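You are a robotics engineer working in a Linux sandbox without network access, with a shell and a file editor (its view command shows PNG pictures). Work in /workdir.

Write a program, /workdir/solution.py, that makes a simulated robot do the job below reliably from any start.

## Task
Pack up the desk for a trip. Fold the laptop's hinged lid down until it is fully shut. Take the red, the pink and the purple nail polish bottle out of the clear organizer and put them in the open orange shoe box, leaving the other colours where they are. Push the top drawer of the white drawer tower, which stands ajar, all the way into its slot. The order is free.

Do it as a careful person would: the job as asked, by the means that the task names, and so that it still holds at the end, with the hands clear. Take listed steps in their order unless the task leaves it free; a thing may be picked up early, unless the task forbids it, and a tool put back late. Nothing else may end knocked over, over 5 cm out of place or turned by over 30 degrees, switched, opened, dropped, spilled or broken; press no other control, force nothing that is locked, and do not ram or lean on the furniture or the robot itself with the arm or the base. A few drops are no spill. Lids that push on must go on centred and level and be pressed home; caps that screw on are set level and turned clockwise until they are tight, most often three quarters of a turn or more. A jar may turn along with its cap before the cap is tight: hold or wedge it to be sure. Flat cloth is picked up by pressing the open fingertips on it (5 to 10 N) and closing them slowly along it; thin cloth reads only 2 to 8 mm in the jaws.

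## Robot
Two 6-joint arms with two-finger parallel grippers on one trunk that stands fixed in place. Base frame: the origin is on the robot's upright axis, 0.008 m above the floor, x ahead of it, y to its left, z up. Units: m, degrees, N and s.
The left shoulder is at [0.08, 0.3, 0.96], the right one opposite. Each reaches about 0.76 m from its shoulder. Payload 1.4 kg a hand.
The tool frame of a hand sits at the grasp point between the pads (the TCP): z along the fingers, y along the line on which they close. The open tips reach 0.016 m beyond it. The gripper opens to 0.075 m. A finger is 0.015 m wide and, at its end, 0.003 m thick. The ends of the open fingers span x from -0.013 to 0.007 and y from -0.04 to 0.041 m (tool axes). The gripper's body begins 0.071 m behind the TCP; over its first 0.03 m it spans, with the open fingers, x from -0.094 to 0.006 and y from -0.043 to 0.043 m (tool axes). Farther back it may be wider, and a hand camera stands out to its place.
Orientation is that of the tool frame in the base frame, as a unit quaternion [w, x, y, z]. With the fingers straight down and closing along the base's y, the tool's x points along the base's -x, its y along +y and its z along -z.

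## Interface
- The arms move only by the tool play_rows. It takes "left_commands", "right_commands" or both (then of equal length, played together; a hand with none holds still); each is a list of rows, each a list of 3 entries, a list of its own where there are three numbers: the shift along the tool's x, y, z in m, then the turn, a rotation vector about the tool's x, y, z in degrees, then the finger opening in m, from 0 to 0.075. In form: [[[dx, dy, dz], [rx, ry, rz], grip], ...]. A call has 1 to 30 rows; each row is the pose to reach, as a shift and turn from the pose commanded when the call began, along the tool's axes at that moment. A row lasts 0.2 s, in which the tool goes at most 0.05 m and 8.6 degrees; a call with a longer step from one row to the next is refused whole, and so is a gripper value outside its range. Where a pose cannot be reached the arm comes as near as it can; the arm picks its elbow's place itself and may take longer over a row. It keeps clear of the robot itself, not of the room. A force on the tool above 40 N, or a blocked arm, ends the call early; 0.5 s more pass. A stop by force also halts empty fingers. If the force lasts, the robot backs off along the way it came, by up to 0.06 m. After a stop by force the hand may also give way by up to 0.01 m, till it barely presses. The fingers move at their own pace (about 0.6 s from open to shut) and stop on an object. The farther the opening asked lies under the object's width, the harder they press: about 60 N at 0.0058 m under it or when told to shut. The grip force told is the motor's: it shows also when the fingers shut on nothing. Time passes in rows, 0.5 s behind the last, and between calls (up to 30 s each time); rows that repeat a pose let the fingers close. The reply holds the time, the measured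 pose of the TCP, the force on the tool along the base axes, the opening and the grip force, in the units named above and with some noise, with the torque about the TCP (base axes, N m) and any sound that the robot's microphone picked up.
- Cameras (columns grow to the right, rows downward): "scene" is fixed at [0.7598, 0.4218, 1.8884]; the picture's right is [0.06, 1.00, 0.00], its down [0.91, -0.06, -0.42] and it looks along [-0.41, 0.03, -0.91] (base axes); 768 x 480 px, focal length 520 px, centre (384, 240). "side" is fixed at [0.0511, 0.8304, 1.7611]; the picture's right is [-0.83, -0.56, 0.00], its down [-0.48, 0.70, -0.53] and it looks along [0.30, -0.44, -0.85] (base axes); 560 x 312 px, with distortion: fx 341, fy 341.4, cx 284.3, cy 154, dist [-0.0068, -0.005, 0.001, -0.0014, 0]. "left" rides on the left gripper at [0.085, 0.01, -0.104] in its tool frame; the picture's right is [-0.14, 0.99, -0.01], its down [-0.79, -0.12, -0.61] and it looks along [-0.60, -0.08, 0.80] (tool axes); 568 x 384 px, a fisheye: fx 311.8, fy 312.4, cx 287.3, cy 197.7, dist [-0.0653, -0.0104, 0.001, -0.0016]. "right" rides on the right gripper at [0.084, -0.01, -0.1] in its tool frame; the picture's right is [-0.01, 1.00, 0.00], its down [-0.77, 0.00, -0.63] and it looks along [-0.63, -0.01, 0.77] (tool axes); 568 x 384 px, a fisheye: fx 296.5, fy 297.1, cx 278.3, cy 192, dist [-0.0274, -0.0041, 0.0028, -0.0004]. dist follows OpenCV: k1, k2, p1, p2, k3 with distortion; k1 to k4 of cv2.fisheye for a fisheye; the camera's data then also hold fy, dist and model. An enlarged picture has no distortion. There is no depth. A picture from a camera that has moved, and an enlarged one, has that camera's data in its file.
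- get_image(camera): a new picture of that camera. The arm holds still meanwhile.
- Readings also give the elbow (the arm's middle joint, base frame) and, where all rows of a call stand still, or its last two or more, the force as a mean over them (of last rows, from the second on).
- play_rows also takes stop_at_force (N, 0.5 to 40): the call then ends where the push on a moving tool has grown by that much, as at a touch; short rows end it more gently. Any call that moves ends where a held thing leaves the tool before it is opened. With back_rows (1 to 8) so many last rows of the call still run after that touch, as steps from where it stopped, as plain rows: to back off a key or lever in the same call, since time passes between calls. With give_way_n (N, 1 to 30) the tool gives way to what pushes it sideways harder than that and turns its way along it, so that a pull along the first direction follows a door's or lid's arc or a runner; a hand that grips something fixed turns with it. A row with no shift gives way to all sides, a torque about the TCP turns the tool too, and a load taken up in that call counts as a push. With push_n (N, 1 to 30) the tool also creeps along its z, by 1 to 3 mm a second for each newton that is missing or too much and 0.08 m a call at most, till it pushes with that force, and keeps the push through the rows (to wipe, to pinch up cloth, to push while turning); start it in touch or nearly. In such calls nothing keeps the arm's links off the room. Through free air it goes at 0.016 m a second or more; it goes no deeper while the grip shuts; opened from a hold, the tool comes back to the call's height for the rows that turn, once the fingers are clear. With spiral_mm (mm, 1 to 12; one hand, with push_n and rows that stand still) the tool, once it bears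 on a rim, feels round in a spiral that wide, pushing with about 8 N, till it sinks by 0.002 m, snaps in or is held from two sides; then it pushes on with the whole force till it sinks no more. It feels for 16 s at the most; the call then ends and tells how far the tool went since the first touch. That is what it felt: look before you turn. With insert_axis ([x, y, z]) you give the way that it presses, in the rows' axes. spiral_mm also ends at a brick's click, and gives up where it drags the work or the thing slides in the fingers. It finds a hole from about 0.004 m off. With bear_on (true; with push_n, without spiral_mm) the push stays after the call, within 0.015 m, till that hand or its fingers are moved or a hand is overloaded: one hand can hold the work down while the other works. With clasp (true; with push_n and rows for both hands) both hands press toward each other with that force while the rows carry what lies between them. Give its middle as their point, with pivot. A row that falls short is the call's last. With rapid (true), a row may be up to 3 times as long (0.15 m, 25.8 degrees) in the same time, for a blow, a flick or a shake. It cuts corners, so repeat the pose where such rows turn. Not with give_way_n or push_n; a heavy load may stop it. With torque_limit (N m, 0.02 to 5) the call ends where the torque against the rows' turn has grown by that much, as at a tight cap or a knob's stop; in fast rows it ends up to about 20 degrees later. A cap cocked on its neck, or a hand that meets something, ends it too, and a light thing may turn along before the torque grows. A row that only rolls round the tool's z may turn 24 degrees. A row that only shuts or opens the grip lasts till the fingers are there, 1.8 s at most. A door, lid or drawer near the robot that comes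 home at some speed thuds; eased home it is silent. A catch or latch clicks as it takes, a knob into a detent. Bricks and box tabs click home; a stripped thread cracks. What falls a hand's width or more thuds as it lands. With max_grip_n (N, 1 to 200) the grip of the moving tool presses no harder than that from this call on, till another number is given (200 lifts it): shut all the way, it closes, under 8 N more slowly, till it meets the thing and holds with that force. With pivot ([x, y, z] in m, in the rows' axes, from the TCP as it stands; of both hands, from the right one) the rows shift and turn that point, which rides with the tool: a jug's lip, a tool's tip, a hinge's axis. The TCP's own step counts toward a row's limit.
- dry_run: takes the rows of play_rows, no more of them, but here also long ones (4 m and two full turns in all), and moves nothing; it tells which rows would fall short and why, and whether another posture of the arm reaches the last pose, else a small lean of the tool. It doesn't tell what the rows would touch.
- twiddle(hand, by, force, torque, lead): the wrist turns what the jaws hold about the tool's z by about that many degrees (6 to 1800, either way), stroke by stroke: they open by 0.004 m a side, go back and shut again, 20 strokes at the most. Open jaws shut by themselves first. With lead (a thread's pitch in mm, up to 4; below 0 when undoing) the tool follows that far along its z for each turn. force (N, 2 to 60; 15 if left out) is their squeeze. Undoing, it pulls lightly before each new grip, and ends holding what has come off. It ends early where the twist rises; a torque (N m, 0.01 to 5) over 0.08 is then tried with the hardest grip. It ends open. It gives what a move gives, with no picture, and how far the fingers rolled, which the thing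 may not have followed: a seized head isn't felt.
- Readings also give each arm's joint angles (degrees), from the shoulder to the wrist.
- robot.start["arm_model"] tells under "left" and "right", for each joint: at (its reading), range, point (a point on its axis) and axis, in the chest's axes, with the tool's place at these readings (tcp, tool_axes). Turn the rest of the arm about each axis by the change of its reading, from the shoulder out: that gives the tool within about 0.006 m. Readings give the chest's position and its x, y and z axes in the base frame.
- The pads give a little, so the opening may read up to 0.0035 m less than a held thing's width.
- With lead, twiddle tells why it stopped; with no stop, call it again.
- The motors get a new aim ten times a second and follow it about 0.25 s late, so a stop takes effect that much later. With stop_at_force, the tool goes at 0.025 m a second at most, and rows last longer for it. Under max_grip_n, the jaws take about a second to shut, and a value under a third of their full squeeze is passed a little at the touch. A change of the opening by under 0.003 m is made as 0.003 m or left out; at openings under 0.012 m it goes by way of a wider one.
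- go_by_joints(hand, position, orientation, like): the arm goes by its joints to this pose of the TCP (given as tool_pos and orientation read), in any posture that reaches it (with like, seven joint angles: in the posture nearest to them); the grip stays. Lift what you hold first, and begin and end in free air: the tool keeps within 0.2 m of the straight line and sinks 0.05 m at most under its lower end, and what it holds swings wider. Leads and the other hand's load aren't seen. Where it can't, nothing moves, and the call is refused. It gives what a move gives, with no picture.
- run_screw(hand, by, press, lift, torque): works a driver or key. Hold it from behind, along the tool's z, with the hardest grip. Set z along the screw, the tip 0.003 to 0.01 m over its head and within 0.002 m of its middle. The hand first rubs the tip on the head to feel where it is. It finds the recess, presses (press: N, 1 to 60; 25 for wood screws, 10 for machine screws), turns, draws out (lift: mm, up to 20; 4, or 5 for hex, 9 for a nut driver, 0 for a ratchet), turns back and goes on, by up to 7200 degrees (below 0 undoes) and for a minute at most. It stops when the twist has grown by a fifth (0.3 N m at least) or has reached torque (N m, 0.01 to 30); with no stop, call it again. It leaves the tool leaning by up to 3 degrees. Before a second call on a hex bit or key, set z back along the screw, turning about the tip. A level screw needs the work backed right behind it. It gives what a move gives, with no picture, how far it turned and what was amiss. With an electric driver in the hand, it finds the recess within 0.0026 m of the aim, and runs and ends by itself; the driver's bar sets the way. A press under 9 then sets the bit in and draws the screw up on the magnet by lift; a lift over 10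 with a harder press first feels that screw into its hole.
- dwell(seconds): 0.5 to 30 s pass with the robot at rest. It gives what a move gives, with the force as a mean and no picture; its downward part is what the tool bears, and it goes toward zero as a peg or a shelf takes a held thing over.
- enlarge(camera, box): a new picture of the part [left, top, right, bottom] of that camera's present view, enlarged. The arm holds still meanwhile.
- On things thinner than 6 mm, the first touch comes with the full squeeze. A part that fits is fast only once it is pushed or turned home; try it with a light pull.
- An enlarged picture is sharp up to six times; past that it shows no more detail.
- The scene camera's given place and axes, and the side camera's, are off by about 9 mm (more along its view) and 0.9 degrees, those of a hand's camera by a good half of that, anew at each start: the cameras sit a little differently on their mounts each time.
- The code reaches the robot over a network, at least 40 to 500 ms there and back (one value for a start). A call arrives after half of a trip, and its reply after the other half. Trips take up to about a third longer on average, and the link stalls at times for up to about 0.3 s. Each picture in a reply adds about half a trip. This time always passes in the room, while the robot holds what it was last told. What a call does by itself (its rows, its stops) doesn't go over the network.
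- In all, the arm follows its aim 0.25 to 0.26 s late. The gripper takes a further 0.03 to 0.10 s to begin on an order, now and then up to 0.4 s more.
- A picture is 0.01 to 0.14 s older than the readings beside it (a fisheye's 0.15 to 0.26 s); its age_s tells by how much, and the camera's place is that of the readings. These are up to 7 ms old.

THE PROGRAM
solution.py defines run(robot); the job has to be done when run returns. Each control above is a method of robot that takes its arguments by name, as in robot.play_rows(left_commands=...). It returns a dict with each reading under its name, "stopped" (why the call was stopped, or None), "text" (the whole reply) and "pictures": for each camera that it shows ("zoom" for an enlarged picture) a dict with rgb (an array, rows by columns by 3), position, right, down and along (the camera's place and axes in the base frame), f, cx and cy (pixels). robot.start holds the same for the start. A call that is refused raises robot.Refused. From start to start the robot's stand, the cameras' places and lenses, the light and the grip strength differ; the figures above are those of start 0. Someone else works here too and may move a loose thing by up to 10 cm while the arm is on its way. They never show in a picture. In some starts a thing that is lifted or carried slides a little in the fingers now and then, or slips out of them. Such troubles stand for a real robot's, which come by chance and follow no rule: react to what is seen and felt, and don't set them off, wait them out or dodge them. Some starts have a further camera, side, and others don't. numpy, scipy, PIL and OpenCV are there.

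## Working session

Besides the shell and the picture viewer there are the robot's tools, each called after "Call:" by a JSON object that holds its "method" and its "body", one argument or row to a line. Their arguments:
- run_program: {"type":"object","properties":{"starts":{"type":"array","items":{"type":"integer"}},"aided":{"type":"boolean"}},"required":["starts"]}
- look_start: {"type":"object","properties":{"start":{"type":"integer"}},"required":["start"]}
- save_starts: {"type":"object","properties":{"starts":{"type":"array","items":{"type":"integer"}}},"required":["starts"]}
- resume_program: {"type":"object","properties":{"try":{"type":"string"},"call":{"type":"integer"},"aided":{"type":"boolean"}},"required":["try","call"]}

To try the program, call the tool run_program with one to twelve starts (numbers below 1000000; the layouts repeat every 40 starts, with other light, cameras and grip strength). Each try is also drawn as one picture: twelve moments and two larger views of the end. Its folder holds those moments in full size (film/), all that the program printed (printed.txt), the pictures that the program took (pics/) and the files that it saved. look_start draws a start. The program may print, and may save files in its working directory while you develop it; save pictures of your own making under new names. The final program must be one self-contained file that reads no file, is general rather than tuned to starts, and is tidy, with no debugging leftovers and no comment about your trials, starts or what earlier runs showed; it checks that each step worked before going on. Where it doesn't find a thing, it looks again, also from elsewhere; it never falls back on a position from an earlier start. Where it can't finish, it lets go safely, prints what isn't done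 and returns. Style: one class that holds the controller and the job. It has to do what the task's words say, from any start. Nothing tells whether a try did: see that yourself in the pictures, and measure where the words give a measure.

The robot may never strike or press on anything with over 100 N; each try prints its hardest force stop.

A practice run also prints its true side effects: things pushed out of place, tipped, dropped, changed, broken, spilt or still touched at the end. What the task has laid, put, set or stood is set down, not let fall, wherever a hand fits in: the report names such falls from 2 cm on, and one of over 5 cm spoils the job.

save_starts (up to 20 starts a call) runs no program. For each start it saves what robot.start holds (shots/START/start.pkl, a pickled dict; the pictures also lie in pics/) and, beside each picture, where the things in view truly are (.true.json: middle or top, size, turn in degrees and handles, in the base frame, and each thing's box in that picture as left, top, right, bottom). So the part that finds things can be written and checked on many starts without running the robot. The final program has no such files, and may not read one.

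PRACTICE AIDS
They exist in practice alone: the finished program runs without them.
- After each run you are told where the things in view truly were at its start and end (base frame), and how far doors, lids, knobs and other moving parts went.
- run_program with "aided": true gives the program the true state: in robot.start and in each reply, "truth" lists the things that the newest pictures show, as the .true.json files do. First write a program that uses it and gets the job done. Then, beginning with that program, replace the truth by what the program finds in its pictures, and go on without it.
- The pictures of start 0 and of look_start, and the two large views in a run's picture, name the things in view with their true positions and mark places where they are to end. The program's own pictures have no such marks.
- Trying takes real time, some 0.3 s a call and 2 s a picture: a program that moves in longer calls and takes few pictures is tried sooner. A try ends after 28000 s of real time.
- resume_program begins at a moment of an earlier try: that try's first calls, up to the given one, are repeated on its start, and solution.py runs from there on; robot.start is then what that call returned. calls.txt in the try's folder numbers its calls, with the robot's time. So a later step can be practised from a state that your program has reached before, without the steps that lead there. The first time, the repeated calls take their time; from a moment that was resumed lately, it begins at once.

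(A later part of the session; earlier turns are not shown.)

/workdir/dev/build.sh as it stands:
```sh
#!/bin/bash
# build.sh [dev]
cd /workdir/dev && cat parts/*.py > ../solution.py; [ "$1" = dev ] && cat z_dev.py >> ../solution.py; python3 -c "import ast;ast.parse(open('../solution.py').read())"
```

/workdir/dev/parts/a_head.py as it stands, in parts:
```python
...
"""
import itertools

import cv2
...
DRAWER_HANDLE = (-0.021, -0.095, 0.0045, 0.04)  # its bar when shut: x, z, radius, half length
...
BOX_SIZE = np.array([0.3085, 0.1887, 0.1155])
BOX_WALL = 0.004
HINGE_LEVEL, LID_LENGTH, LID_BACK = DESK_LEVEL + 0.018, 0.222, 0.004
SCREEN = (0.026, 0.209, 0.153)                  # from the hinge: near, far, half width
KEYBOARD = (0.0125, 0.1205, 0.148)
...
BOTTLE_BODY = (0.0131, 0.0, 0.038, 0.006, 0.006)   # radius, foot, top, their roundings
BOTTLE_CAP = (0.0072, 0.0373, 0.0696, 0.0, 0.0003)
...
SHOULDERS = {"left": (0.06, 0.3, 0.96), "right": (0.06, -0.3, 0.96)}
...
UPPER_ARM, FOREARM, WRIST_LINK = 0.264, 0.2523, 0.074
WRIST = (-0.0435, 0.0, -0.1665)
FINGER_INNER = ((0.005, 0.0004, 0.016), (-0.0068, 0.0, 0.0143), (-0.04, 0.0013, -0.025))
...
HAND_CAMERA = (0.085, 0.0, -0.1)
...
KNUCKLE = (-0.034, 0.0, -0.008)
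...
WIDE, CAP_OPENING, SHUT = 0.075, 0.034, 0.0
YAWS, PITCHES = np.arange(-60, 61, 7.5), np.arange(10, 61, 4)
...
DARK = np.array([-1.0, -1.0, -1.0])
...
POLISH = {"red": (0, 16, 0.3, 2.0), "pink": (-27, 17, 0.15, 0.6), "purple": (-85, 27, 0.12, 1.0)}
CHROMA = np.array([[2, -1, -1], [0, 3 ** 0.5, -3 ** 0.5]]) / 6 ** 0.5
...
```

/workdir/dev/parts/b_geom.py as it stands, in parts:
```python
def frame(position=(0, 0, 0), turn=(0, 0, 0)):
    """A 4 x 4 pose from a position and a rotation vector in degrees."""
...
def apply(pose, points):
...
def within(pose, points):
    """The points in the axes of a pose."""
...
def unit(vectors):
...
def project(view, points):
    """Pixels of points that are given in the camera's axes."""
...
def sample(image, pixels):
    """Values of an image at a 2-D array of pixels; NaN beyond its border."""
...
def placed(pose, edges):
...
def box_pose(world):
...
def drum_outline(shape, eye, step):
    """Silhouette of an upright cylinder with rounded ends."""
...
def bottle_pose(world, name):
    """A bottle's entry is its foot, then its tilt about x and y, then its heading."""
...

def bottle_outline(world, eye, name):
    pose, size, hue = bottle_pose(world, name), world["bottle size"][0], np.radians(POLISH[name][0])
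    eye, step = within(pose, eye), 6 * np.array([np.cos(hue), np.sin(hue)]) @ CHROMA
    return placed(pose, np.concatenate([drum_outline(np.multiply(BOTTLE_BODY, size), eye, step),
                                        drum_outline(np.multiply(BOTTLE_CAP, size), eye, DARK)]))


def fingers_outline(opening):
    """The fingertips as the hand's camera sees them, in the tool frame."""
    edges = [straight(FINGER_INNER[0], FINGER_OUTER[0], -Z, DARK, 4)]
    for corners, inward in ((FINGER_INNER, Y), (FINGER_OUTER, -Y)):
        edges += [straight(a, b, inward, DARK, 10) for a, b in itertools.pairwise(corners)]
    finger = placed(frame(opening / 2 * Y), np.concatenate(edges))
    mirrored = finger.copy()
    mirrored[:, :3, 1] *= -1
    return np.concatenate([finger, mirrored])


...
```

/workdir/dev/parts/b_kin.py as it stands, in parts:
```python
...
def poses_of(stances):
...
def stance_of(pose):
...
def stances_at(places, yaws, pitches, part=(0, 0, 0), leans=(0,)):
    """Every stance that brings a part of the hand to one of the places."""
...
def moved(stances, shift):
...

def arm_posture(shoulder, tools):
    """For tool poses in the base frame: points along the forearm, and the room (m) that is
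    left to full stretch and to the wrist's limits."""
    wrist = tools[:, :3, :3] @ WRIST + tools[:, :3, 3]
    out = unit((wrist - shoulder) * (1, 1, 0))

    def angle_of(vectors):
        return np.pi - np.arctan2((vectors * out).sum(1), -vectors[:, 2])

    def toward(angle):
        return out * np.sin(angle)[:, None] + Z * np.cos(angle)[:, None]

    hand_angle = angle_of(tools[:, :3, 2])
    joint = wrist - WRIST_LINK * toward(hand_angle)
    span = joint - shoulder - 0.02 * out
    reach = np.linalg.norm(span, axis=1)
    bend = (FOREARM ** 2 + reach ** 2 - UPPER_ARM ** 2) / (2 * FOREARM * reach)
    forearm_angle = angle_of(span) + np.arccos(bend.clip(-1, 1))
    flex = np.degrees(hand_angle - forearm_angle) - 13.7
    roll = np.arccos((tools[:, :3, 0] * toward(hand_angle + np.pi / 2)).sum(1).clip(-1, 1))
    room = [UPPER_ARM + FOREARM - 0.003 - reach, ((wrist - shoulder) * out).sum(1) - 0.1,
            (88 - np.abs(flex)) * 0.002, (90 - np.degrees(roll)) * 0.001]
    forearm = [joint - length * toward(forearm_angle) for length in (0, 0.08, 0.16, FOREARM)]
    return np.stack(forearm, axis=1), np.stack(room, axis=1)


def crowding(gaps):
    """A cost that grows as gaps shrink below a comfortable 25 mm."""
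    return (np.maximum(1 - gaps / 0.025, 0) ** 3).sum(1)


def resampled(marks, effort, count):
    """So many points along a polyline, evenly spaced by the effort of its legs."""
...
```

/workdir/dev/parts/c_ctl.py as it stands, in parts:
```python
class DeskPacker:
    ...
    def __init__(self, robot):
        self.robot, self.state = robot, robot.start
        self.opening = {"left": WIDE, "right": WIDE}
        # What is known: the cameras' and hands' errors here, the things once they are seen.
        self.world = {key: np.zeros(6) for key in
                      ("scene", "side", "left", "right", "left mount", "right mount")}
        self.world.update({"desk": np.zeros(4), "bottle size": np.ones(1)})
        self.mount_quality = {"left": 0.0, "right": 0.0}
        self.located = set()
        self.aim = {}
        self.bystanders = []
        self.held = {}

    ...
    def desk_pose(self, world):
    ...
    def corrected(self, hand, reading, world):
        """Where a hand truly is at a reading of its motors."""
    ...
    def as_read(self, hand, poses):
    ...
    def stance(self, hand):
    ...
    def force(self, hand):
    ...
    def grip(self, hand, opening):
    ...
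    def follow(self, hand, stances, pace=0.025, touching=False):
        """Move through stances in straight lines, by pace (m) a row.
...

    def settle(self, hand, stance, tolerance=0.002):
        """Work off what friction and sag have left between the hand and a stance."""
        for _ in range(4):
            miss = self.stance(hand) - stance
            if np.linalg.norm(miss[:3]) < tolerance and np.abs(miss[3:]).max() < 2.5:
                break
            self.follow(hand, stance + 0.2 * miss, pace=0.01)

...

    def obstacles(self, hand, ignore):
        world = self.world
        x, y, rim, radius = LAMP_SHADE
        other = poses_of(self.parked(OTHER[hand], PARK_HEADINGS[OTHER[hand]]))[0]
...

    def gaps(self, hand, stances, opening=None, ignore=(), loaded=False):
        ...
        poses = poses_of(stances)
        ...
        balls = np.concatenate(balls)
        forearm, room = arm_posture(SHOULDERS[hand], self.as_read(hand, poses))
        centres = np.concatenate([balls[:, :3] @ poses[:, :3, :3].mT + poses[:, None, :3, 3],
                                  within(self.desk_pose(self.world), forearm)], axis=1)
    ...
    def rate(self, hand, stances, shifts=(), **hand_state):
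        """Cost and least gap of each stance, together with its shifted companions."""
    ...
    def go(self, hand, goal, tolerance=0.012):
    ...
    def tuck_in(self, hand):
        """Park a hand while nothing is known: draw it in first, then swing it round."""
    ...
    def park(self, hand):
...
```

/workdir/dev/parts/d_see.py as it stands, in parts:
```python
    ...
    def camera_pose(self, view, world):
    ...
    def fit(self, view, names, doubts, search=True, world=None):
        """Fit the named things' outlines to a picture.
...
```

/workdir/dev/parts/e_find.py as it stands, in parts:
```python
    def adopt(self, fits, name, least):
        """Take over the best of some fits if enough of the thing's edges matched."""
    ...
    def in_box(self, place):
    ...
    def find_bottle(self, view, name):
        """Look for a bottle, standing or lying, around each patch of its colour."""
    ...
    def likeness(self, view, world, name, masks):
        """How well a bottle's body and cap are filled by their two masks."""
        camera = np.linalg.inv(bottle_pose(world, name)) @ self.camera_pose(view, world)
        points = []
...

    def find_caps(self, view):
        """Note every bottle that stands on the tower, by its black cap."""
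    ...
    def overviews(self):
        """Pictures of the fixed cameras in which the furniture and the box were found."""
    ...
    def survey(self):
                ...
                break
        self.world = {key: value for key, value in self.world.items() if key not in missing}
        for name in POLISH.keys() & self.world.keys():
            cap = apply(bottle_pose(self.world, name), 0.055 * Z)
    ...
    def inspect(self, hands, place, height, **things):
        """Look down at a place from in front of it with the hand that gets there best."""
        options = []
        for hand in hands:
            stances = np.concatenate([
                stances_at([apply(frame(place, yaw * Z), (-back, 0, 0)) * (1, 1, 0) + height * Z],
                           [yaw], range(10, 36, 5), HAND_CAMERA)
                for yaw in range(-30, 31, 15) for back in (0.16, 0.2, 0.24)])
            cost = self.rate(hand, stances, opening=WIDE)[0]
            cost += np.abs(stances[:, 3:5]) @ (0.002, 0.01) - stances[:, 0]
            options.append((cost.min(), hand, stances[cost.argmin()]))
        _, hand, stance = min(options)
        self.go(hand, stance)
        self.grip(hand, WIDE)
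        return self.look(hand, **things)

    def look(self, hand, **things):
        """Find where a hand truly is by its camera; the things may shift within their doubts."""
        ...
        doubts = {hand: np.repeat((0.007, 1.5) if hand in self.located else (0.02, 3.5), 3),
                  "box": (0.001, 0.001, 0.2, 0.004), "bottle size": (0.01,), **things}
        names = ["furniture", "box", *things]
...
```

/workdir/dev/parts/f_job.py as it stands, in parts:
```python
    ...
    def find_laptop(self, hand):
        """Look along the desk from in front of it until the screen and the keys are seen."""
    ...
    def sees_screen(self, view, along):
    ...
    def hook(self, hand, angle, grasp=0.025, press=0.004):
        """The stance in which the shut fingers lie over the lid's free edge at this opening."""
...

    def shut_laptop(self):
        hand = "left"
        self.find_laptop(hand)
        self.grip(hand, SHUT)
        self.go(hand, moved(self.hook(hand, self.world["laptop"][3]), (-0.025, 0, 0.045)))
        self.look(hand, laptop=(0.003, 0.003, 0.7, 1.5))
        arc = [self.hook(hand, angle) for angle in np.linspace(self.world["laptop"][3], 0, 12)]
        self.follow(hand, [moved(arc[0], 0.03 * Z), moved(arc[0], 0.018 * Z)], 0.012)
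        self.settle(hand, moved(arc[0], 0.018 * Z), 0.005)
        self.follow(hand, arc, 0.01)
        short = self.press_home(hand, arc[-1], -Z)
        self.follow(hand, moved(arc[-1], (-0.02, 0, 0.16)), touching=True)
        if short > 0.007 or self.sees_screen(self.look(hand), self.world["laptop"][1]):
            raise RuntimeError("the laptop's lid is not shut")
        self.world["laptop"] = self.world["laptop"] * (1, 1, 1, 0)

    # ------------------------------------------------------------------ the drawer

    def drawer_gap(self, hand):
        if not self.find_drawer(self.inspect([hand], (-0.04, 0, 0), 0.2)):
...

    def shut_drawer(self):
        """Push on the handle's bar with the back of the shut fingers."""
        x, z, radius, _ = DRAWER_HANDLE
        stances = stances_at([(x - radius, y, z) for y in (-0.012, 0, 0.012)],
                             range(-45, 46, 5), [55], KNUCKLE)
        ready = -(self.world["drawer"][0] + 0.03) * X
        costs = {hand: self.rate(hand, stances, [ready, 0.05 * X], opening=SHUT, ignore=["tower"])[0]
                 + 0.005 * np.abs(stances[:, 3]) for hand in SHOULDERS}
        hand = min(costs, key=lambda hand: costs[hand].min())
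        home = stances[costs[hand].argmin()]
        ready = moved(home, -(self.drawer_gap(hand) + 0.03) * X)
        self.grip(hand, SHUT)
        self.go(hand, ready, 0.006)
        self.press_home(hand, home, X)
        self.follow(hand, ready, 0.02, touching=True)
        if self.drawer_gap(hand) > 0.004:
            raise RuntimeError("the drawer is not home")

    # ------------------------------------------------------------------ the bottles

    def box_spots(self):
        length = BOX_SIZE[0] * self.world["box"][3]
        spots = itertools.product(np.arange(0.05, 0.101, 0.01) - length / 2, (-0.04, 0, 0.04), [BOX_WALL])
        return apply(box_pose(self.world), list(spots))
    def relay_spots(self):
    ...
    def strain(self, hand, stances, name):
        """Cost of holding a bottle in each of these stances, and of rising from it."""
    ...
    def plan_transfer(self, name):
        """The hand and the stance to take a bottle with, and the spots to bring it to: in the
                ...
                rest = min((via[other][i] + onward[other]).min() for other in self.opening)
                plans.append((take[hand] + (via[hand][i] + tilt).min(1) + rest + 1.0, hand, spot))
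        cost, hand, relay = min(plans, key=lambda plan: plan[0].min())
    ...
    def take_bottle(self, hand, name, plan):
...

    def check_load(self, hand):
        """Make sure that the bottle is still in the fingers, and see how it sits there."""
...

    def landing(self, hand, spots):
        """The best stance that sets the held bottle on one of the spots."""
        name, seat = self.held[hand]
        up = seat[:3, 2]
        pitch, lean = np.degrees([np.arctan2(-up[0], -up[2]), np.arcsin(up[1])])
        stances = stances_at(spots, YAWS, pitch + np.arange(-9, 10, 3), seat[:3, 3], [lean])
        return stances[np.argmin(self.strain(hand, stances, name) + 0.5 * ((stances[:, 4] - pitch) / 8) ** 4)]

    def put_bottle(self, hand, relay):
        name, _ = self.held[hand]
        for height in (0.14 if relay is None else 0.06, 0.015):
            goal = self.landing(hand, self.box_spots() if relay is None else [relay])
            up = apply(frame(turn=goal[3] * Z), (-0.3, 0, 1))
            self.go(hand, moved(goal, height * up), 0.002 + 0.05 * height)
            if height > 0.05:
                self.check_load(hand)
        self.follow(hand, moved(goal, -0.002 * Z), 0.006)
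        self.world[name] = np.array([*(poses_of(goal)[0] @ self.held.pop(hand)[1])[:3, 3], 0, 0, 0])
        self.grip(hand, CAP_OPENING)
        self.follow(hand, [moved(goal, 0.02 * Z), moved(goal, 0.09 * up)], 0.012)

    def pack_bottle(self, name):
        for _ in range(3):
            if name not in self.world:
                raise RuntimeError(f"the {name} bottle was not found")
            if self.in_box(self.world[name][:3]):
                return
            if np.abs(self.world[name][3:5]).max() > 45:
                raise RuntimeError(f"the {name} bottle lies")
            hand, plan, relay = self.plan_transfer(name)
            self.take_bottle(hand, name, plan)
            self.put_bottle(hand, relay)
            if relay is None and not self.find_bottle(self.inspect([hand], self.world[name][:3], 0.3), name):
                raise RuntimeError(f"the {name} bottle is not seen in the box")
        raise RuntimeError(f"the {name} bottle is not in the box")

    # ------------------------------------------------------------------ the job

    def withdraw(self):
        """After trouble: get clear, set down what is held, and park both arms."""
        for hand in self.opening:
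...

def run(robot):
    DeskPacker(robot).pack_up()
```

```bash
cd /workdir/dev && python3 - <<'E'
import re
def sub(f,a,b,c=1):
    s=open('parts/'+f).read(); assert s.count(a)>=1,(f,a); open('parts/'+f,'w').write(s.replace(a,b,c))
def cut(f,start,end,new):
    s=open('parts/'+f).read(); i=s.index(start); j=s.index(end,i) if end else len(s); open('parts/'+f,'w').write(s[:i]+new+s[j:])
open('ed.py','w').write('''def sub(f,a,b,c=1):
    s=open('/workdir/dev/parts/'+f).read(); assert s.count(a)>=1,(f,a); open('/workdir/dev/parts/'+f,'w').write(s.replace(a,b,c))
def cut(f,start,end,new):
    s=open('/workdir/dev/parts/'+f).read(); i=s.index(start); j=s.index(end,i) if end else len(s); open('/workdir/dev/parts/'+f,'w').write(s[:i]+new+s[j:])
''')
sub('a_head.py',"WRIST = (","STIFFNESS = np.radians([80, 80, 80, 10, 10, 10])   # of the joints, in N m a degree\nWRIST = (")
sub('a_head.py',"import itertools\n","import collections\nimport functools\nimport itertools\n")
cut('b_kin.py','def arm_posture','    wrist = tools','''def arm_posture(shoulder, tools):
    """For tool poses in the base frame: a point on each joint's axis, these axes, and the
    room (m) that is left to full stretch and to the wrist's limits."""
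''')
cut('b_kin.py','    roll = np.arccos','def crowding','''    side, across = np.cross(Z, out), toward(hand_angle + np.pi / 2)
    roll = np.arccos((tools[:, :3, 0] * across).sum(1).clip(-1, 1))
    room = (UPPER_ARM + FOREARM - 0.003 - reach, ((wrist - shoulder) * out).sum(1) - 0.1,
            (88 - np.abs(flex)) * 0.002, (90 - np.degrees(roll)) * 0.001)
    points = (0 * out + shoulder, joint - span, joint - FOREARM * toward(forearm_angle),
              joint, wrist, wrist)
    axes = 0 * out + Z, side, side, side, across, tools[:, :3, 2]
    return [np.stack(columns, axis=1) for columns in (points, axes, room)]


''')
sub('c_ctl.py',"""        forearm, room = arm_posture(SHOULDERS[hand], self.as_read(hand, poses))
""","""        joints, _, room = arm_posture(SHOULDERS[hand], self.as_read(hand, poses))
        forearm = np.linspace(joints[:, 2], joints[:, 3], 4, axis=1)
""")
sub('c_ctl.py',"""        self.aim = {}
""","""        self.shut = set()
        self.aim = {}
""")
cut('c_ctl.py','    def settle(','    def obstacles','''    def pressing(self, hand, stance, force):
        """The aim that makes the soft joints press with a force (N) at a stance."""
        poses = self.as_read(hand, poses_of(stance))
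        (points,), (axes,), _ = arm_posture(SHOULDERS[hand], poses)
        moments = np.cross(poses[0, :3, 3] - points, self.desk_pose(self.world)[:3, :3] @ force)
        turns = axes * ((moments * axes).sum(1) / STIFFNESS)[:, None]
        bends = [frame(point, turn) @ frame(-point) for point, turn in zip(points, turns)]
        return stance_of(self.corrected(hand, np.linalg.multi_dot([*bends, *poses]), self.world))

    def settle(self, hand, stance, tolerance=0.002):
        """Work off what friction and sag have left between the hand and a stance."""
        for _ in range(4):
            miss = self.stance(hand) - stance
            if np.linalg.norm(miss[:3]) < tolerance and np.abs(miss[3:]).max() < 2.5:
                break
            if self.force(hand) @ unit(miss[:3]) > 13:
                self.follow(hand, self.pressing(hand, stance + miss, self.force(hand)), 0.01)
                raise RuntimeError(f"the {hand} hand has met something")
            self.follow(hand, stance + 0.2 * miss, pace=0.01)

    def push_home(self, hand, marks):
        """Push a stiff part through stances, as hard as it takes, and then ease off.

        Returns whether the part came to bear on a stop at the last stance.
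        """
        legs = np.linalg.norm(np.diff(marks, axis=0)[:, :3], axis=1)
        way = resampled(marks, legs, int(legs.sum() / 0.002) + 2)
        ahead = unit(np.gradient(way[:, :3], axis=0))
        push, at_end, home = 0.0, [], False
        for _ in range(len(way) // 6 + 16):
            reached = np.linalg.norm((way - self.stance(hand))[:, :3], axis=1).argmin()
            i = min(reached + 10, len(way) - 1)
            self.follow(hand, self.pressing(hand, way[i], push * ahead[i]), 0.012, touching=True)
            short = (way[i] - self.stance(hand))[:3] @ ahead[i]
            more = short / ((self.pressing(hand, way[i], ahead[i]) - way[i])[:3] @ ahead[i])
            if i == len(way) - 1 and short < 0.008:
                more = 4
                at_end.append(short)
                home = len(at_end) > 2 and at_end[-3] - short < 0.006
                if home or short < -0.014:
                    break
            push += min(more, 34 - np.linalg.norm(self.force(hand)))
        self.follow(hand, self.stance(hand), 0.015, touching=True)
        return home

''')
cut('f_job.py','    def shut_laptop','    # ------------------------------------------------------------------ the drawer','''    def shut_laptop(self):
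        hand, first_go = "left", "laptop" not in self.world
        if first_go:
            self.find_laptop(hand)
        self.grip(hand, SHUT)
        self.go(hand, moved(self.hook(hand, self.world["laptop"][3]), (-0.025, 0, 0.045)))
        self.look(hand, **{"laptop": (0.003, 0.003, 0.7, 1.5)} if first_go else {})
        arc = [self.hook(hand, angle) for angle in np.linspace(self.world["laptop"][3], 0, 12)]
        self.follow(hand, [moved(arc[0], 0.03 * Z), moved(arc[0], 0.018 * Z)], 0.012)
        self.settle(hand, moved(arc[0], 0.018 * Z), 0.005)
        self.follow(hand, arc[0], 0.01)
        home = self.push_home(hand, arc)
        self.follow(hand, moved(self.stance(hand), (-0.02, 0, 0.16 if home else 0.06)))
        if not home or self.sees_screen(self.look(hand), self.world["laptop"][1]):
            raise RuntimeError("the laptop's lid is not shut")
        self.world["laptop"] = self.world["laptop"] * (1, 1, 1, 0)
        self.shut.add("laptop")

''')
cut('f_job.py','    def shut_drawer','    # ------------------------------------------------------------------ the bottles','''    def shut_drawer(self):
        """Push on the handle's bar with the back of the shut fingers."""
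        x, z, radius, _ = DRAWER_HANDLE
        stances = stances_at([(x - radius, y, z) for y in (-0.012, 0, 0.012)],
                             range(-45, 46, 5), [55], KNUCKLE)
        back = -(self.world["drawer"][0] + 0.03) * X
        costs = {hand: self.rate(hand, stances, [back], opening=SHUT, ignore=["drawer"])[0]
                 + 0.005 * np.abs(stances[:, 3]) for hand in SHOULDERS}
        hand = min(costs, key=lambda hand: costs[hand].min())
        home = stances[costs[hand].argmin()]
        touch = moved(home, -max(self.drawer_gap(hand), 0.005) * X)
        self.grip(hand, SHUT)
        self.go(hand, moved(touch, -0.03 * X), 0.006)
        self.follow(hand, touch, 0.01)
        self.push_home(hand, [touch, home])
        self.follow(hand, moved(self.stance(hand), -0.06 * X), 0.02)
        if self.drawer_gap(hand) > 0.004:
            raise RuntimeError("the drawer is not home")
        self.shut.add("drawer")

''')
cut('f_job.py','    def check_load','    def landing','''    def check_load(self, hand, **things):
        """Make sure that the bottle is still in the fingers, and see how it sits there."""
        name, seat = self.held[hand]
        if self.state[hand + "_grip_width"] < 0.006:
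            raise RuntimeError(f"the {name} bottle is not in the fingers")
        view = self.look(hand, **things)
        pose = self.pose(hand) @ seat
        fits = [self.fit(view, [name], {name: (0.003, 0.003, 0.003, 4, 8, 0)},
                         world={**self.world, name: bottle_entry(frame(-slid * Z) @ pose)})
                for slid in (0, 0.007, 0.014)]
        if self.adopt(fits, name, 0.55):
            self.held[hand] = name, np.linalg.inv(self.pose(hand)) @ bottle_pose(self.world, name)

''')
cut('f_job.py','    def landing','def run(','''    def landing(self, hand, spots):
        """The best stance that sets the held bottle on one of the spots.

        The spots near the first are kept free for the bottles that are still to come.
        """
        name, seat = self.held[hand]
        up = seat[:3, 2]
        pitch, lean = np.degrees([np.arctan2(-up[0], -up[2]), np.arcsin(up[1])])
        stances = stances_at(spots, YAWS, pitch + np.arange(-9, 10, 3), seat[:3, 3], [lean])
        cost = self.strain(hand, stances, name) + 0.5 * ((stances[:, 4] - pitch) / 8) ** 4
        if any(other != name and not self.packed(other) for other in POLISH):
            apart = np.linalg.norm(np.subtract(spots, spots[0]), axis=1)
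            cost += np.repeat(60 * np.maximum(0.06 - apart, 0), len(stances) // len(spots))
        return stances[cost.argmin()]

    def put_bottle(self, hand, relays=None):
        """Set the held bottle down in the box, or on one of the relay spots if any are given."""
        name, boxed = self.held[hand][0], relays is None
        for height in (0.14 if boxed else 0.06, 0.015):
            goal = self.landing(hand, self.box_spots() if boxed else relays)
            up = apply(frame(turn=goal[3] * Z), (-0.3, 0, 1))
            self.go(hand, moved(goal, height * up), 0.002 + 0.05 * height)
            if height > 0.05:
                self.check_load(hand, **{"box": BOX_DOUBT} if boxed else {})
        self.follow(hand, moved(goal, -0.002 * Z), 0.006)
        self.world[name] = bottle_entry(self.pose(hand) @ self.held.pop(hand)[1])
        self.grip(hand, CAP_OPENING)
        self.follow(hand, [moved(goal, 0.02 * Z), moved(goal, 0.09 * up)], 0.012)

    def packed(self, name):
        return name in self.world and self.in_box(self.world[name][:3])

    def pack_bottle(self, name):
        for _ in range(3):
            if name not in self.world:
                raise RuntimeError(f"the {name} bottle was not found")
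            if self.packed(name):
                return
            if np.abs(self.world[name][3:5]).max() > 45:
                raise RuntimeError(f"the {name} bottle lies")
            hand, plan, relays = self.plan_transfer(name)
            self.take_bottle(hand, name, plan)
            self.put_bottle(hand, relays)
            if relays is None and not self.find_bottle(self.inspect([hand], self.world[name][:3], 0.3), name):
                raise RuntimeError(f"the {name} bottle is not seen in the box")
        raise RuntimeError(f"the {name} bottle is not in the box")

    # ------------------------------------------------------------------ the job

    def withdraw(self):
        """Set down what is held and park both arms."""
        for hand in SHOULDERS:
            if hand in self.held and self.state[hand + "_grip_width"] < 0.006:
                del self.world[self.held.pop(hand)[0]]
            if hand in self.held:
                self.put_bottle(hand, self.relay_spots())
        for hand in SHOULDERS:
            self.park(hand) if "box" in self.world else self.tuck_in(hand)

    def open_steps(self):
        steps = {f"shut the {name}": step for name, step
                 in (("laptop", self.shut_laptop), ("drawer", self.shut_drawer)) if name not in self.shut}
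        return steps | {f"put the {name} bottle in the box": functools.partial(self.pack_bottle, name)
                        for name in POLISH if not self.packed(name)}

    def attempt(self, label, step):
        try:
            step()
        except (RuntimeError, self.robot.Refused) as trouble:
            print(f"Could not {label} this time: {trouble}")
            self.failures[label] += 1
            return False
        return True

    def pack_up(self):
        """Work through the open steps; after any trouble, and at the end, look things over."""
        for _ in range(12):
            if self.attempt("get clear", self.withdraw) and self.attempt("look round", self.survey):
                steps = [(label, step) for label, step in self.open_steps().items()
                         if self.failures[label] < 4]
                if not steps:
                    break
                for label, step in sorted(steps, key=lambda item: self.failures[item[0]]):
                    if not self.attempt(label, step):
                        break
        self.attempt("get clear", self.withdraw)
        for label in self.open_steps():
            print(f"Not done: {label}")


''')
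sub('c_ctl.py',"""        self.aim = {}
""","""        self.failures = collections.Counter()
        self.aim = {}
""")
sub('f_job.py',"+ rest + 1.0, hand, spot))","+ rest + 1.0, hand, [spot]))")
sub('f_job.py',"(-0.04, 0, 0.04), [BOX_WALL])","(0, -0.04, 0.04), [BOX_WALL])")
sub('a_head.py',"BOX_WALL = 0.004\n","BOX_WALL = 0.004\nBOX_DOUBT = (0.001, 0.001, 0.2, 0.004)\n")
sub('b_geom.py',"def bottle_outline(",'''def bottle_entry(pose):
    """The entry of a bottle in this pose; only one that lies is given a heading."""
    axis = pose[:3, 2]
    if axis[2] < 0.7:
        turn = 0, np.arccos(axis[2]), np.arctan2(axis[1], axis[0])
    else:
        turn = unit(np.cross(Z, axis)) * np.arccos(min(axis[2], 1))
    return np.array([*pose[:3, 3], *np.degrees(turn)])


def bottle_outline(''')
cut('b_geom.py',"def bottle_outline(","def fingers_outline",'''def in_sight(world, eye, points):
    """Which points the shoe box's walls leave in view of an eye above it."""
    pose, size = box_pose(world), BOX_SIZE * world["box"][3]
    eye, points = within(pose, eye), within(pose, points)
    share = np.clip((size[2] - points[..., 2:]) / (eye - points)[..., 2:], 0, 1)
    below, above = ((np.abs(at[..., :2]) < size[:2] / 2).all(-1)
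                    for at in (points, points + share * (eye - points)))
    return (below == above) | (points[..., 2] > size[2])


def bottle_outline(world, eye, name):
    pose, hue = bottle_pose(world, name), np.radians(POLISH[name][0])
    body, cap = np.array([BOTTLE_BODY, BOTTLE_CAP]) * world["bottle size"]
    step = 6 * np.array([np.cos(hue), np.sin(hue)]) @ CHROMA
    edges = placed(pose, np.concatenate([drum_outline(body, within(pose, eye), step),
                                         drum_outline(cap, within(pose, eye), DARK)]))
    edges[:, 3] *= in_sight(world, eye, edges[:, 0])[:, None]
    return edges


''')
cut('e_find.py',"        camera = np.linalg.inv(bottle_pose","    def find_caps",'''        camera, points = self.camera_pose(view, world), []
        for radius, foot, top, *_ in np.array([BOTTLE_BODY, BOTTLE_CAP]) * world["bottle size"]:
            across = np.array([-0.5, 0, 0.5]) * radius
            points.append(list(itertools.product(across, across, np.linspace(foot, top, 7)[1:-1])))
        points = apply(bottle_pose(world, name), points)
        filled = np.nan_to_num(sample(masks, project(view, within(camera, points))))
        seen = in_sight(world, camera[:3, 3], points)
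        return np.prod(np.einsum("pnp,pn->p", filled, seen) / np.maximum(seen.sum(1), 15))

''')
cut('e_find.py',"        self.world = {key: value","        for name in POLISH.keys()",'''        for name in missing:
            if not self.packed(name):
                self.world.pop(name, None)
''')
cut('e_find.py',"        options = []\n        for hand in hands","        _, hand, stance = min",'''        stances = np.concatenate([
            stances_at([apply(frame(place, yaw * Z), (-back, 0, 0)) * (1, 1, 0) + height * Z],
                       [yaw], range(10, 36, 5), HAND_CAMERA)
            for yaw in range(-30, 31, 15) for back in (0.12, 0.16, 0.2, 0.24)])
        eyes = poses_of(stances)[:, :3] @ (*HAND_CAMERA, 1)
        dislike = np.abs(stances[:, 3:5]) @ (0.002, 0.01) + ~in_sight(self.world, eyes, place + 0.015 * Z)
        dislike += np.abs(np.linalg.norm((eyes - place)[:, :2], axis=1) - 0.16)
        options = []
        for hand in hands:
            cost = self.rate(hand, stances, opening=WIDE)[0] + dislike
            options.append((cost.min(), hand, stances[cost.argmin()]))
''')
cut('e_find.py',"""                  "box": (0.001, 0.001, 0.2, 0.004), "bottle""",None,'''                  "box": BOX_DOUBT, "bottle size": (0.01,), **things}
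        names = list(dict.fromkeys(["furniture", "box", *things]))
        world, shares = self.fit(view, names, doubts)
        if shares["box"] < 0.45 and next(self.overviews(), None):
            world, shares = self.fit(view, names, doubts)
        if max(shares.values()) > 0.55 and all(shares[name] > 0.45 for name in things):
            self.world = world
            self.located.add(hand)
        elif things or hand not in self.located:
            raise RuntimeError(f"the {hand} camera does not show what was expected")
        return view

''')
E
./build.sh dev
```

```text
(no output)
```

Call:
{"method": "run_program", "body": {
  "starts": [3,31,24,1,4,5]
}}

```text
start 3: the program ran to its end; ended at 386 s after 199 calls; force stops 0; side effects: none; picture: runs/010_start3/film.png
truly, at the start (base frame, m): laptop lid middle [0.228, 0.715, 0.872], turned to 65.4 degrees (shut 0.0, open 125.0); nail polish bottle middle [0.554, 0.393, 0.783], turned 137.0 degrees; shoe box middle [0.438, 0.515, 0.81], turned 48.0 degrees; nail polish bottle middle [0.573, 0.358, 0.783], turned 31.0 degrees; nail polish bottle middle [0.601, 0.331, 0.783], turned -70.0 degrees; top drawer tower drawer middle [0.562, 0.257, 0.632], slid to 0.05 (shut 0.0, open 0.274); laptop middle [0.184, 0.666, 0.761], turned -42.0 degrees; rent card middle [-0.126, 0.957, 0.754], turned 46.0 degrees
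truly, at the end (base frame, m): laptop lid middle [0.184, 0.666, 0.773], turned to -0.0 degrees (shut 0.0, open 125.0); nail polish bottle middle [0.432, 0.447, 0.793], turned 137.0 degrees; shoe box middle [0.438, 0.515, 0.81], turned 48.0 degrees; nail polish bottle middle [0.375, 0.501, 0.793], turned 53.0 degrees; nail polish bottle middle [0.376, 0.441, 0.793], turned -55.0 degrees; top drawer tower drawer middle [0.586, 0.284, 0.632], slid to 0.0139 (shut 0.0, open 0.274); nail polish bottle middle [0.625, 0.3, 0.783], turned -52.0 degrees; nail polish bottle middle [0.648, 0.271, 0.783], turned -52.0 degrees
truly, parts that move: laptop lid turns from 0 (shut) to 125 (open) degrees: 65.4 at the start, -0 to 65.4 on the way, -0 at the end; top drawer tower drawer slides from 0 (shut) to 274 (open) mm: 50 at the start, 13.9 to 50 on the way, 13.9 at the end; desk lamp switch slides from 0 (shut) to 2 (open) mm: -0 at the start, -0 to -0 on the way, -0 at the end; second drawer tower drawer slides from 0 (shut) to 274 (open) mm: 0 at the start, 0 to 0 on the way, 0 at the end; third drawer tower drawer slides from 0 (shut) to 274 (open) mm: 0 at the start, 0 to 0 on the way, 0 at the end
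Could not shut the drawer this time: the drawer is not home
Could not shut the drawer this time: the drawer is not home
Could not shut the drawer this time: the drawer is not home
Could not shut the drawer this time: the drawer is not home
Not done: shut the drawer
t 384.7 505 pics 42

start 31: the program ran to its end; ended at 451 s after 224 calls; force stops 0; side effects: none; picture: runs/010_start31/film.png
truly, at the start (base frame, m): laptop lid middle [0.777, 0.338, 0.877], turned to 74.8 degrees (shut 0.0, open 125.0); nail polish bottle middle [0.658, -0.137, 0.781], turned -38.0 degrees; shoe box middle [0.717, 0.053, 0.809], turned -7.0 degrees; nail polish bottle middle [0.655, -0.181, 0.781], turned -131.0 degrees; nail polish bottle middle [0.652, -0.219, 0.781], turned -4.0 degrees; top drawer tower drawer middle [0.578, -0.197, 0.632], slid to 0.05 (shut 0.0, open 0.274); nail polish bottle middle [0.658, -0.29, 0.781], turned -88.0 degrees; nail polish bottle middle [0.657, -0.255, 0.781], turned -88.0 degrees; thread spool middle [0.488, -0.253, 0.616], turned -89.0 degrees; thread spool middle [0.493, -0.209, 0.616], turned -109.0 degrees; thread spool middle [0.533, -0.258, 0.616], turned -104.0 degrees; thread spool middle [0.539, -0.212, 0.616], turned -88.0 degrees; thread spool middle [0.494, -0.162, 0.616], turned -110.0 degrees; laptop middle [0.694, 0.348, 0.761], turned -97.0 degrees; nail polish bottle middle [0.703, -0.29, 0.781], turned -88.0 degrees; nail polish bottle middle [0.702, -0.254, 0.781], turned -88.0 degrees
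truly, at the end (base frame, m): laptop lid middle [0.694, 0.348, 0.773], turned to -0.0 degrees (shut 0.0, open 125.0); nail polish bottle middle [0.68, 0.096, 0.791], turned -31.0 degrees; shoe box middle [0.717, 0.053, 0.809], turned -7.0 degrees; nail polish bottle middle [0.663, 0.017, 0.791], turned -147.0 degrees; nail polish bottle middle [0.63, 0.063, 0.791], turned 4.0 degrees; top drawer tower drawer middle [0.628, -0.203, 0.632], slid to -0.0 (shut 0.0, open 0.274)
truly, parts that move: laptop lid turns from 0 (shut) to 125 (open) degrees: 74.8 at the start, -0 to 74.8 on the way, -0 at the end; top drawer tower drawer slides from 0 (shut) to 274 (open) mm: 50 at the start, -0 to 50 on the way, -0 at the end; laptop power button slides from 0 (shut) to 2 (open) mm: -0 at the start, -0 to -0 on the way, -0 at the end; second drawer tower drawer slides from 0 (shut) to 274 (open) mm: 0 at the start, 0 to 0 on the way, 0 at the end
t 449.9 575 pics 42

start 24: the program ran to its end; ended at 290 s after 169 calls; force stops 0; side effects: none; picture: runs/010_start24/film.png
truly, at the start (base frame, m): laptop lid middle [0.631, 0.605, 0.879], turned to 65.9 degrees (shut 0.0, open 125.0); nail polish bottle middle [0.596, 0.137, 0.787], turned 90.0 degrees; shoe box middle [0.635, 0.314, 0.821], turned 2.0 degrees; nail polish bottle middle [0.6, 0.093, 0.787], turned -8.0 degrees; nail polish bottle middle [0.611, 0.05, 0.787], turned 69.0 degrees; top drawer tower drawer middle [0.538, 0.045, 0.639], slid to 0.05 (shut 0.0, open 0.274); nail polish bottle middle [0.619, -0.031, 0.787], turned -84.0 degrees; laptop middle [0.565, 0.602, 0.768], turned -88.0 degrees; thread spool middle [0.458, -0.025, 0.623], turned -80.0 degrees; nail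 polish bottle middle [0.615, 0.008, 0.787], turned -84.0 degrees; thread spool middle [0.504, -0.023, 0.623], turned -95.0 degrees; nail polish bottle middle [0.666, -0.028, 0.787], turned -84.0 degrees; thread spool middle [0.456, 0.02, 0.623], turned -100.0 degrees; nail polish bottle middle [0.662, 0.013, 0.787], turned -84.0 degrees; thread spool middle [0.502, 0.024, 0.623], turned -79.0 degrees
truly, at the end (base frame, m): laptop lid middle [0.565, 0.602, 0.78], turned to -0.0 degrees (shut 0.0, open 125.0); nail polish bottle middle [0.524, 0.269, 0.798], turned 90.0 degrees; shoe box middle [0.635, 0.314, 0.821], turned 2.0 degrees; nail polish bottle middle [0.565, 0.274, 0.798], turned -22.0 degrees; nail polish bottle middle [0.565, 0.351, 0.798], turned 76.0 degrees; top drawer tower drawer middle [0.588, 0.047, 0.639], slid to -0.0 (shut 0.0, open 0.274); nail polish bottle middle [0.649, 0.139, 0.787], turned -84.0 degrees; nail polish bottle middle [0.615, 0.008, 0.787], turned -84.0 degrees; nail polish bottle middle [0.654, 0.095, 0.787], turned -84.0 degrees
truly, parts that move: laptop lid turns from 0 (shut) to 125 (open) degrees: 65.9 at the start, -0 to 65.9 on the way, -0 at the end; top drawer tower drawer slides from 0 (shut) to 274 (open) mm: 50 at the start, -0 to 50 on the way, -0 at the end; desk lamp switch slides from 0 (shut) to 2 (open) mm: -0 at the start, -0 to -0 on the way, -0 at the end; second drawer tower drawer slides from 0 (shut) to 274 (open) mm: 0 at the start, 0 to 0 on the way, 0 at the end
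Could not put the red bottle in the box this time: the left arm was stopped: stopped in row 7 (left hand): the held thing left the tool; the commanded pose is now the measured one
t 286.0 381 pics 34

start 1: the program ran to its end; ended at 365 s after 196 calls; force stops 0; side effects: none; picture: runs/010_start1/film.png
truly, at the start (base frame, m): laptop lid middle [0.359, 0.726, 0.881], turned to 67.7 degrees (shut 0.0, open 125.0); nail polish bottle middle [0.611, 0.303, 0.788], turned 173.0 degrees; shoe box middle [0.537, 0.497, 0.82], turned 40.0 degrees; nail polish bottle middle [0.647, 0.286, 0.788], turned -164.0 degrees; nail polish bottle middle [0.679, 0.259, 0.788], turned -73.0 degrees; top drawer tower drawer middle [0.625, 0.225, 0.64], slid to 0.05 (shut 0.0, open 0.274); laptop middle [0.305, 0.681, 0.769], turned -50.0 degrees; rent card middle [0.037, 1.011, 0.762], turned 38.0 degrees
truly, at the end (base frame, m): laptop lid middle [0.305, 0.681, 0.781], turned to -0.0 degrees (shut 0.0, open 125.0); nail polish bottle middle [0.611, 0.303, 0.788], turned 173.0 degrees; shoe box middle [0.537, 0.497, 0.82], turned 40.0 degrees; nail polish bottle middle [0.519, 0.427, 0.798], turned 180.0 degrees; nail polish bottle middle [0.465, 0.488, 0.798], turned -22.0 degrees; top drawer tower drawer middle [0.652, 0.247, 0.64], slid to 0.0154 (shut 0.0, open 0.274)
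truly, parts that move: laptop lid turns from 0 (shut) to 125 (open) degrees: 67.7 at the start, -0 to 67.7 on the way, -0 at the end; top drawer tower drawer slides from 0 (shut) to 274 (open) mm: 50 at the start, 15.4 to 50 on the way, 15.4 at the end; desk lamp switch slides from 0 (shut) to 2 (open) mm: -0 at the start, -0 to -0 on the way, -0 at the end; second drawer tower drawer slides from 0 (shut) to 274 (open) mm: 0 at the start, 0 to 0 on the way, 0 at the end; third drawer tower drawer slides from 0 (shut) to 274 (open) mm: 0 at the start, 0 to 0 on the way, 0 at the end
Could not shut the drawer this time: the drawer is not home
Could not put the red bottle in the box this time: the red bottle lies
Could not shut the drawer this time: the drawer is not home
Could not put the red bottle in the box this time: the red bottle lies
Could not shut the drawer this time: the drawer is not home
Could not put the red bottle in the box this time: the red bottle lies
Could not shut the drawer this time: the drawer is not home
Could not put the red bottle in the box this time: the red bottle lies
Not done: shut the drawer
Not done: put the red bottle in the box
t 358.8 490 pics 52

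start 4: the program ran to its end; ended at 275 s after 147 calls; force stops 0; side effects: none; picture: runs/010_start4/film.png
truly, at the start (base frame, m): laptop lid middle [0.218, 0.761, 0.887], turned to 68.9 degrees (shut 0.0, open 125.0); nail polish bottle middle [0.562, 0.421, 0.793], turned -118.0 degrees; shoe box middle [0.437, 0.571, 0.821], turned 52.0 degrees; nail polish bottle middle [0.585, 0.387, 0.793], turned -120.0 degrees; nail polish bottle middle [0.612, 0.363, 0.793], turned -119.0 degrees; top drawer tower drawer middle [0.579, 0.322, 0.645], slid to 0.05 (shut 0.0, open 0.274); nail polish bottle middle [0.588, 0.453, 0.793], turned -40.0 degrees; thread spool middle [0.471, 0.3, 0.628], turned -31.0 degrees; nail polish bottle middle [0.643, 0.344, 0.793], turned -40.0 degrees; nail polish bottle middle [0.618, 0.428, 0.793], turned -40.0 degrees; thread spool middle [0.5, 0.261, 0.628], turned -46.0 degrees; nail polish bottle middle [0.647, 0.403, 0.793], turned -40.0 degrees; nail polish bottle middle [0.67, 0.321, 0.793], turned -40.0 degrees; thread spool middle [0.544, 0.243, 0.628], turned -51.0 degrees; nail polish bottle middle [0.674, 0.38, 0.793], turned -40.0 degrees; make-up organizer middle [0.659, 0.41, 0.782], turned -40.0 degrees
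truly, at the end (base frame, m): laptop lid middle [0.173, 0.704, 0.786], turned to -0.0 degrees (shut 0.0, open 125.0); nail polish bottle middle [0.446, 0.51, 0.803], turned -110.0 degrees; shoe box middle [0.437, 0.571, 0.821], turned 52.0 degrees; nail polish bottle middle [0.371, 0.547, 0.803], turned -104.0 degrees; nail polish bottle middle [0.387, 0.508, 0.803], turned -59.0 degrees; top drawer tower drawer middle [0.61, 0.361, 0.645], slid to -0.0 (shut 0.0, open 0.274); left wardrobe door middle [0.005, -0.746, 1.146], turned to 0.0 degrees (shut 0.0, open 108.0)
truly, parts that move: laptop lid turns from 0 (shut) to 125 (open) degrees: 68.9 at the start, -0 to 68.9 on the way, -0 at the end; top drawer tower drawer slides from 0 (shut) to 274 (open) mm: 50 at the start, -0 to 50 on the way, -0 at the end; left wardrobe door turns from 0 (shut) to 108 (open) degrees: 0 at the start, 0 to 0 on the way, 0 at the end; desk lamp switch slides from 0 (shut) to 2 (open) mm: -0 at the start, -0 to -0 on the way, -0 at the end; second drawer tower drawer slides from 0 (shut) to 274 (open) mm: 0 at the start, 0 to 0 on the way, 0 at the end
t 272.3 360 pics 32

start 5: the program ran to its end; ended at 534 s after 252 calls; force stops 0; side effects: none; picture: runs/010_start5/film.png
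truly, at the start (base frame, m): laptop lid middle [0.758, 0.393, 0.889], turned to 74.8 degrees (shut 0.0, open 125.0); nail polish bottle middle [0.698, -0.082, 0.794], turned 12.0 degrees; shoe box middle [0.723, 0.104, 0.826], turned -2.0 degrees; nail polish bottle middle [0.692, -0.121, 0.794], turned -57.0 degrees; nail polish bottle middle [0.69, -0.16, 0.794], turned -19.0 degrees; top drawer tower drawer middle [0.606, -0.157, 0.644], slid to 0.05 (shut 0.0, open 0.274); thread spool middle [0.52, -0.22, 0.63], turned -84.0 degrees; thread spool middle [0.521, -0.176, 0.63], turned -104.0 degrees; nail polish bottle middle [0.686, -0.238, 0.794], turned -93.0 degrees; laptop middle [0.675, 0.396, 0.773], turned -92.0 degrees; thread spool middle [0.566, -0.222, 0.63], turned -99.0 degrees; nail polish bottle middle [0.688, -0.2, 0.794], turned -93.0 degrees; thread spool middle [0.519, -0.129, 0.63], turned -106.0 degrees; thread spool middle [0.567, -0.175, 0.63], turned -83.0 degrees; nail polish bottle middle [0.73, -0.241, 0.794], turned -93.0 degrees; thread spool middle [0.573, -0.128, 0.63], turned -94.0 degrees
truly, at the end (base frame, m): laptop lid middle [0.675, 0.396, 0.785], turned to -0.0 degrees (shut 0.0, open 125.0); nail polish bottle middle [0.71, 0.136, 0.782], turned 74.0 degrees; shoe box middle [0.723, 0.104, 0.826], turned -2.0 degrees; nail polish bottle middle [0.625, 0.143, 0.782], turned -89.0 degrees; nail polish bottle middle [0.649, 0.108, 0.804], turned -2.0 degrees; top drawer tower drawer middle [0.656, -0.159, 0.644], slid to -0.0 (shut 0.0, open 0.274)
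truly, parts that move: laptop lid turns from 0 (shut) to 125 (open) degrees: 74.8 at the start, -0 to 74.8 on the way, -0 at the end; top drawer tower drawer slides from 0 (shut) to 274 (open) mm: 50 at the start, -0 to 50 on the way, -0 at the end; laptop power button slides from 0 (shut) to 2 (open) mm: -0 at the start, -0 to -0 on the way, -0 at the end; second drawer tower drawer slides from 0 (shut) to 274 (open) mm: 0 at the start, 0 to 0 on the way, 0 at the end; third drawer tower drawer slides from 0 (shut) to 274 (open) mm: 0 at the start, 0 to 0 on the way, 0 at the end
Could not shut the drawer this time: the right arm was stopped: stopped in row 4 (right hand): the arm was blocked (hand on something outside); the commanded pose is now the measured one
Could not put the pink bottle in the box this time: the pink bottle is not seen in the box
t 532.6 679 pics 49
```

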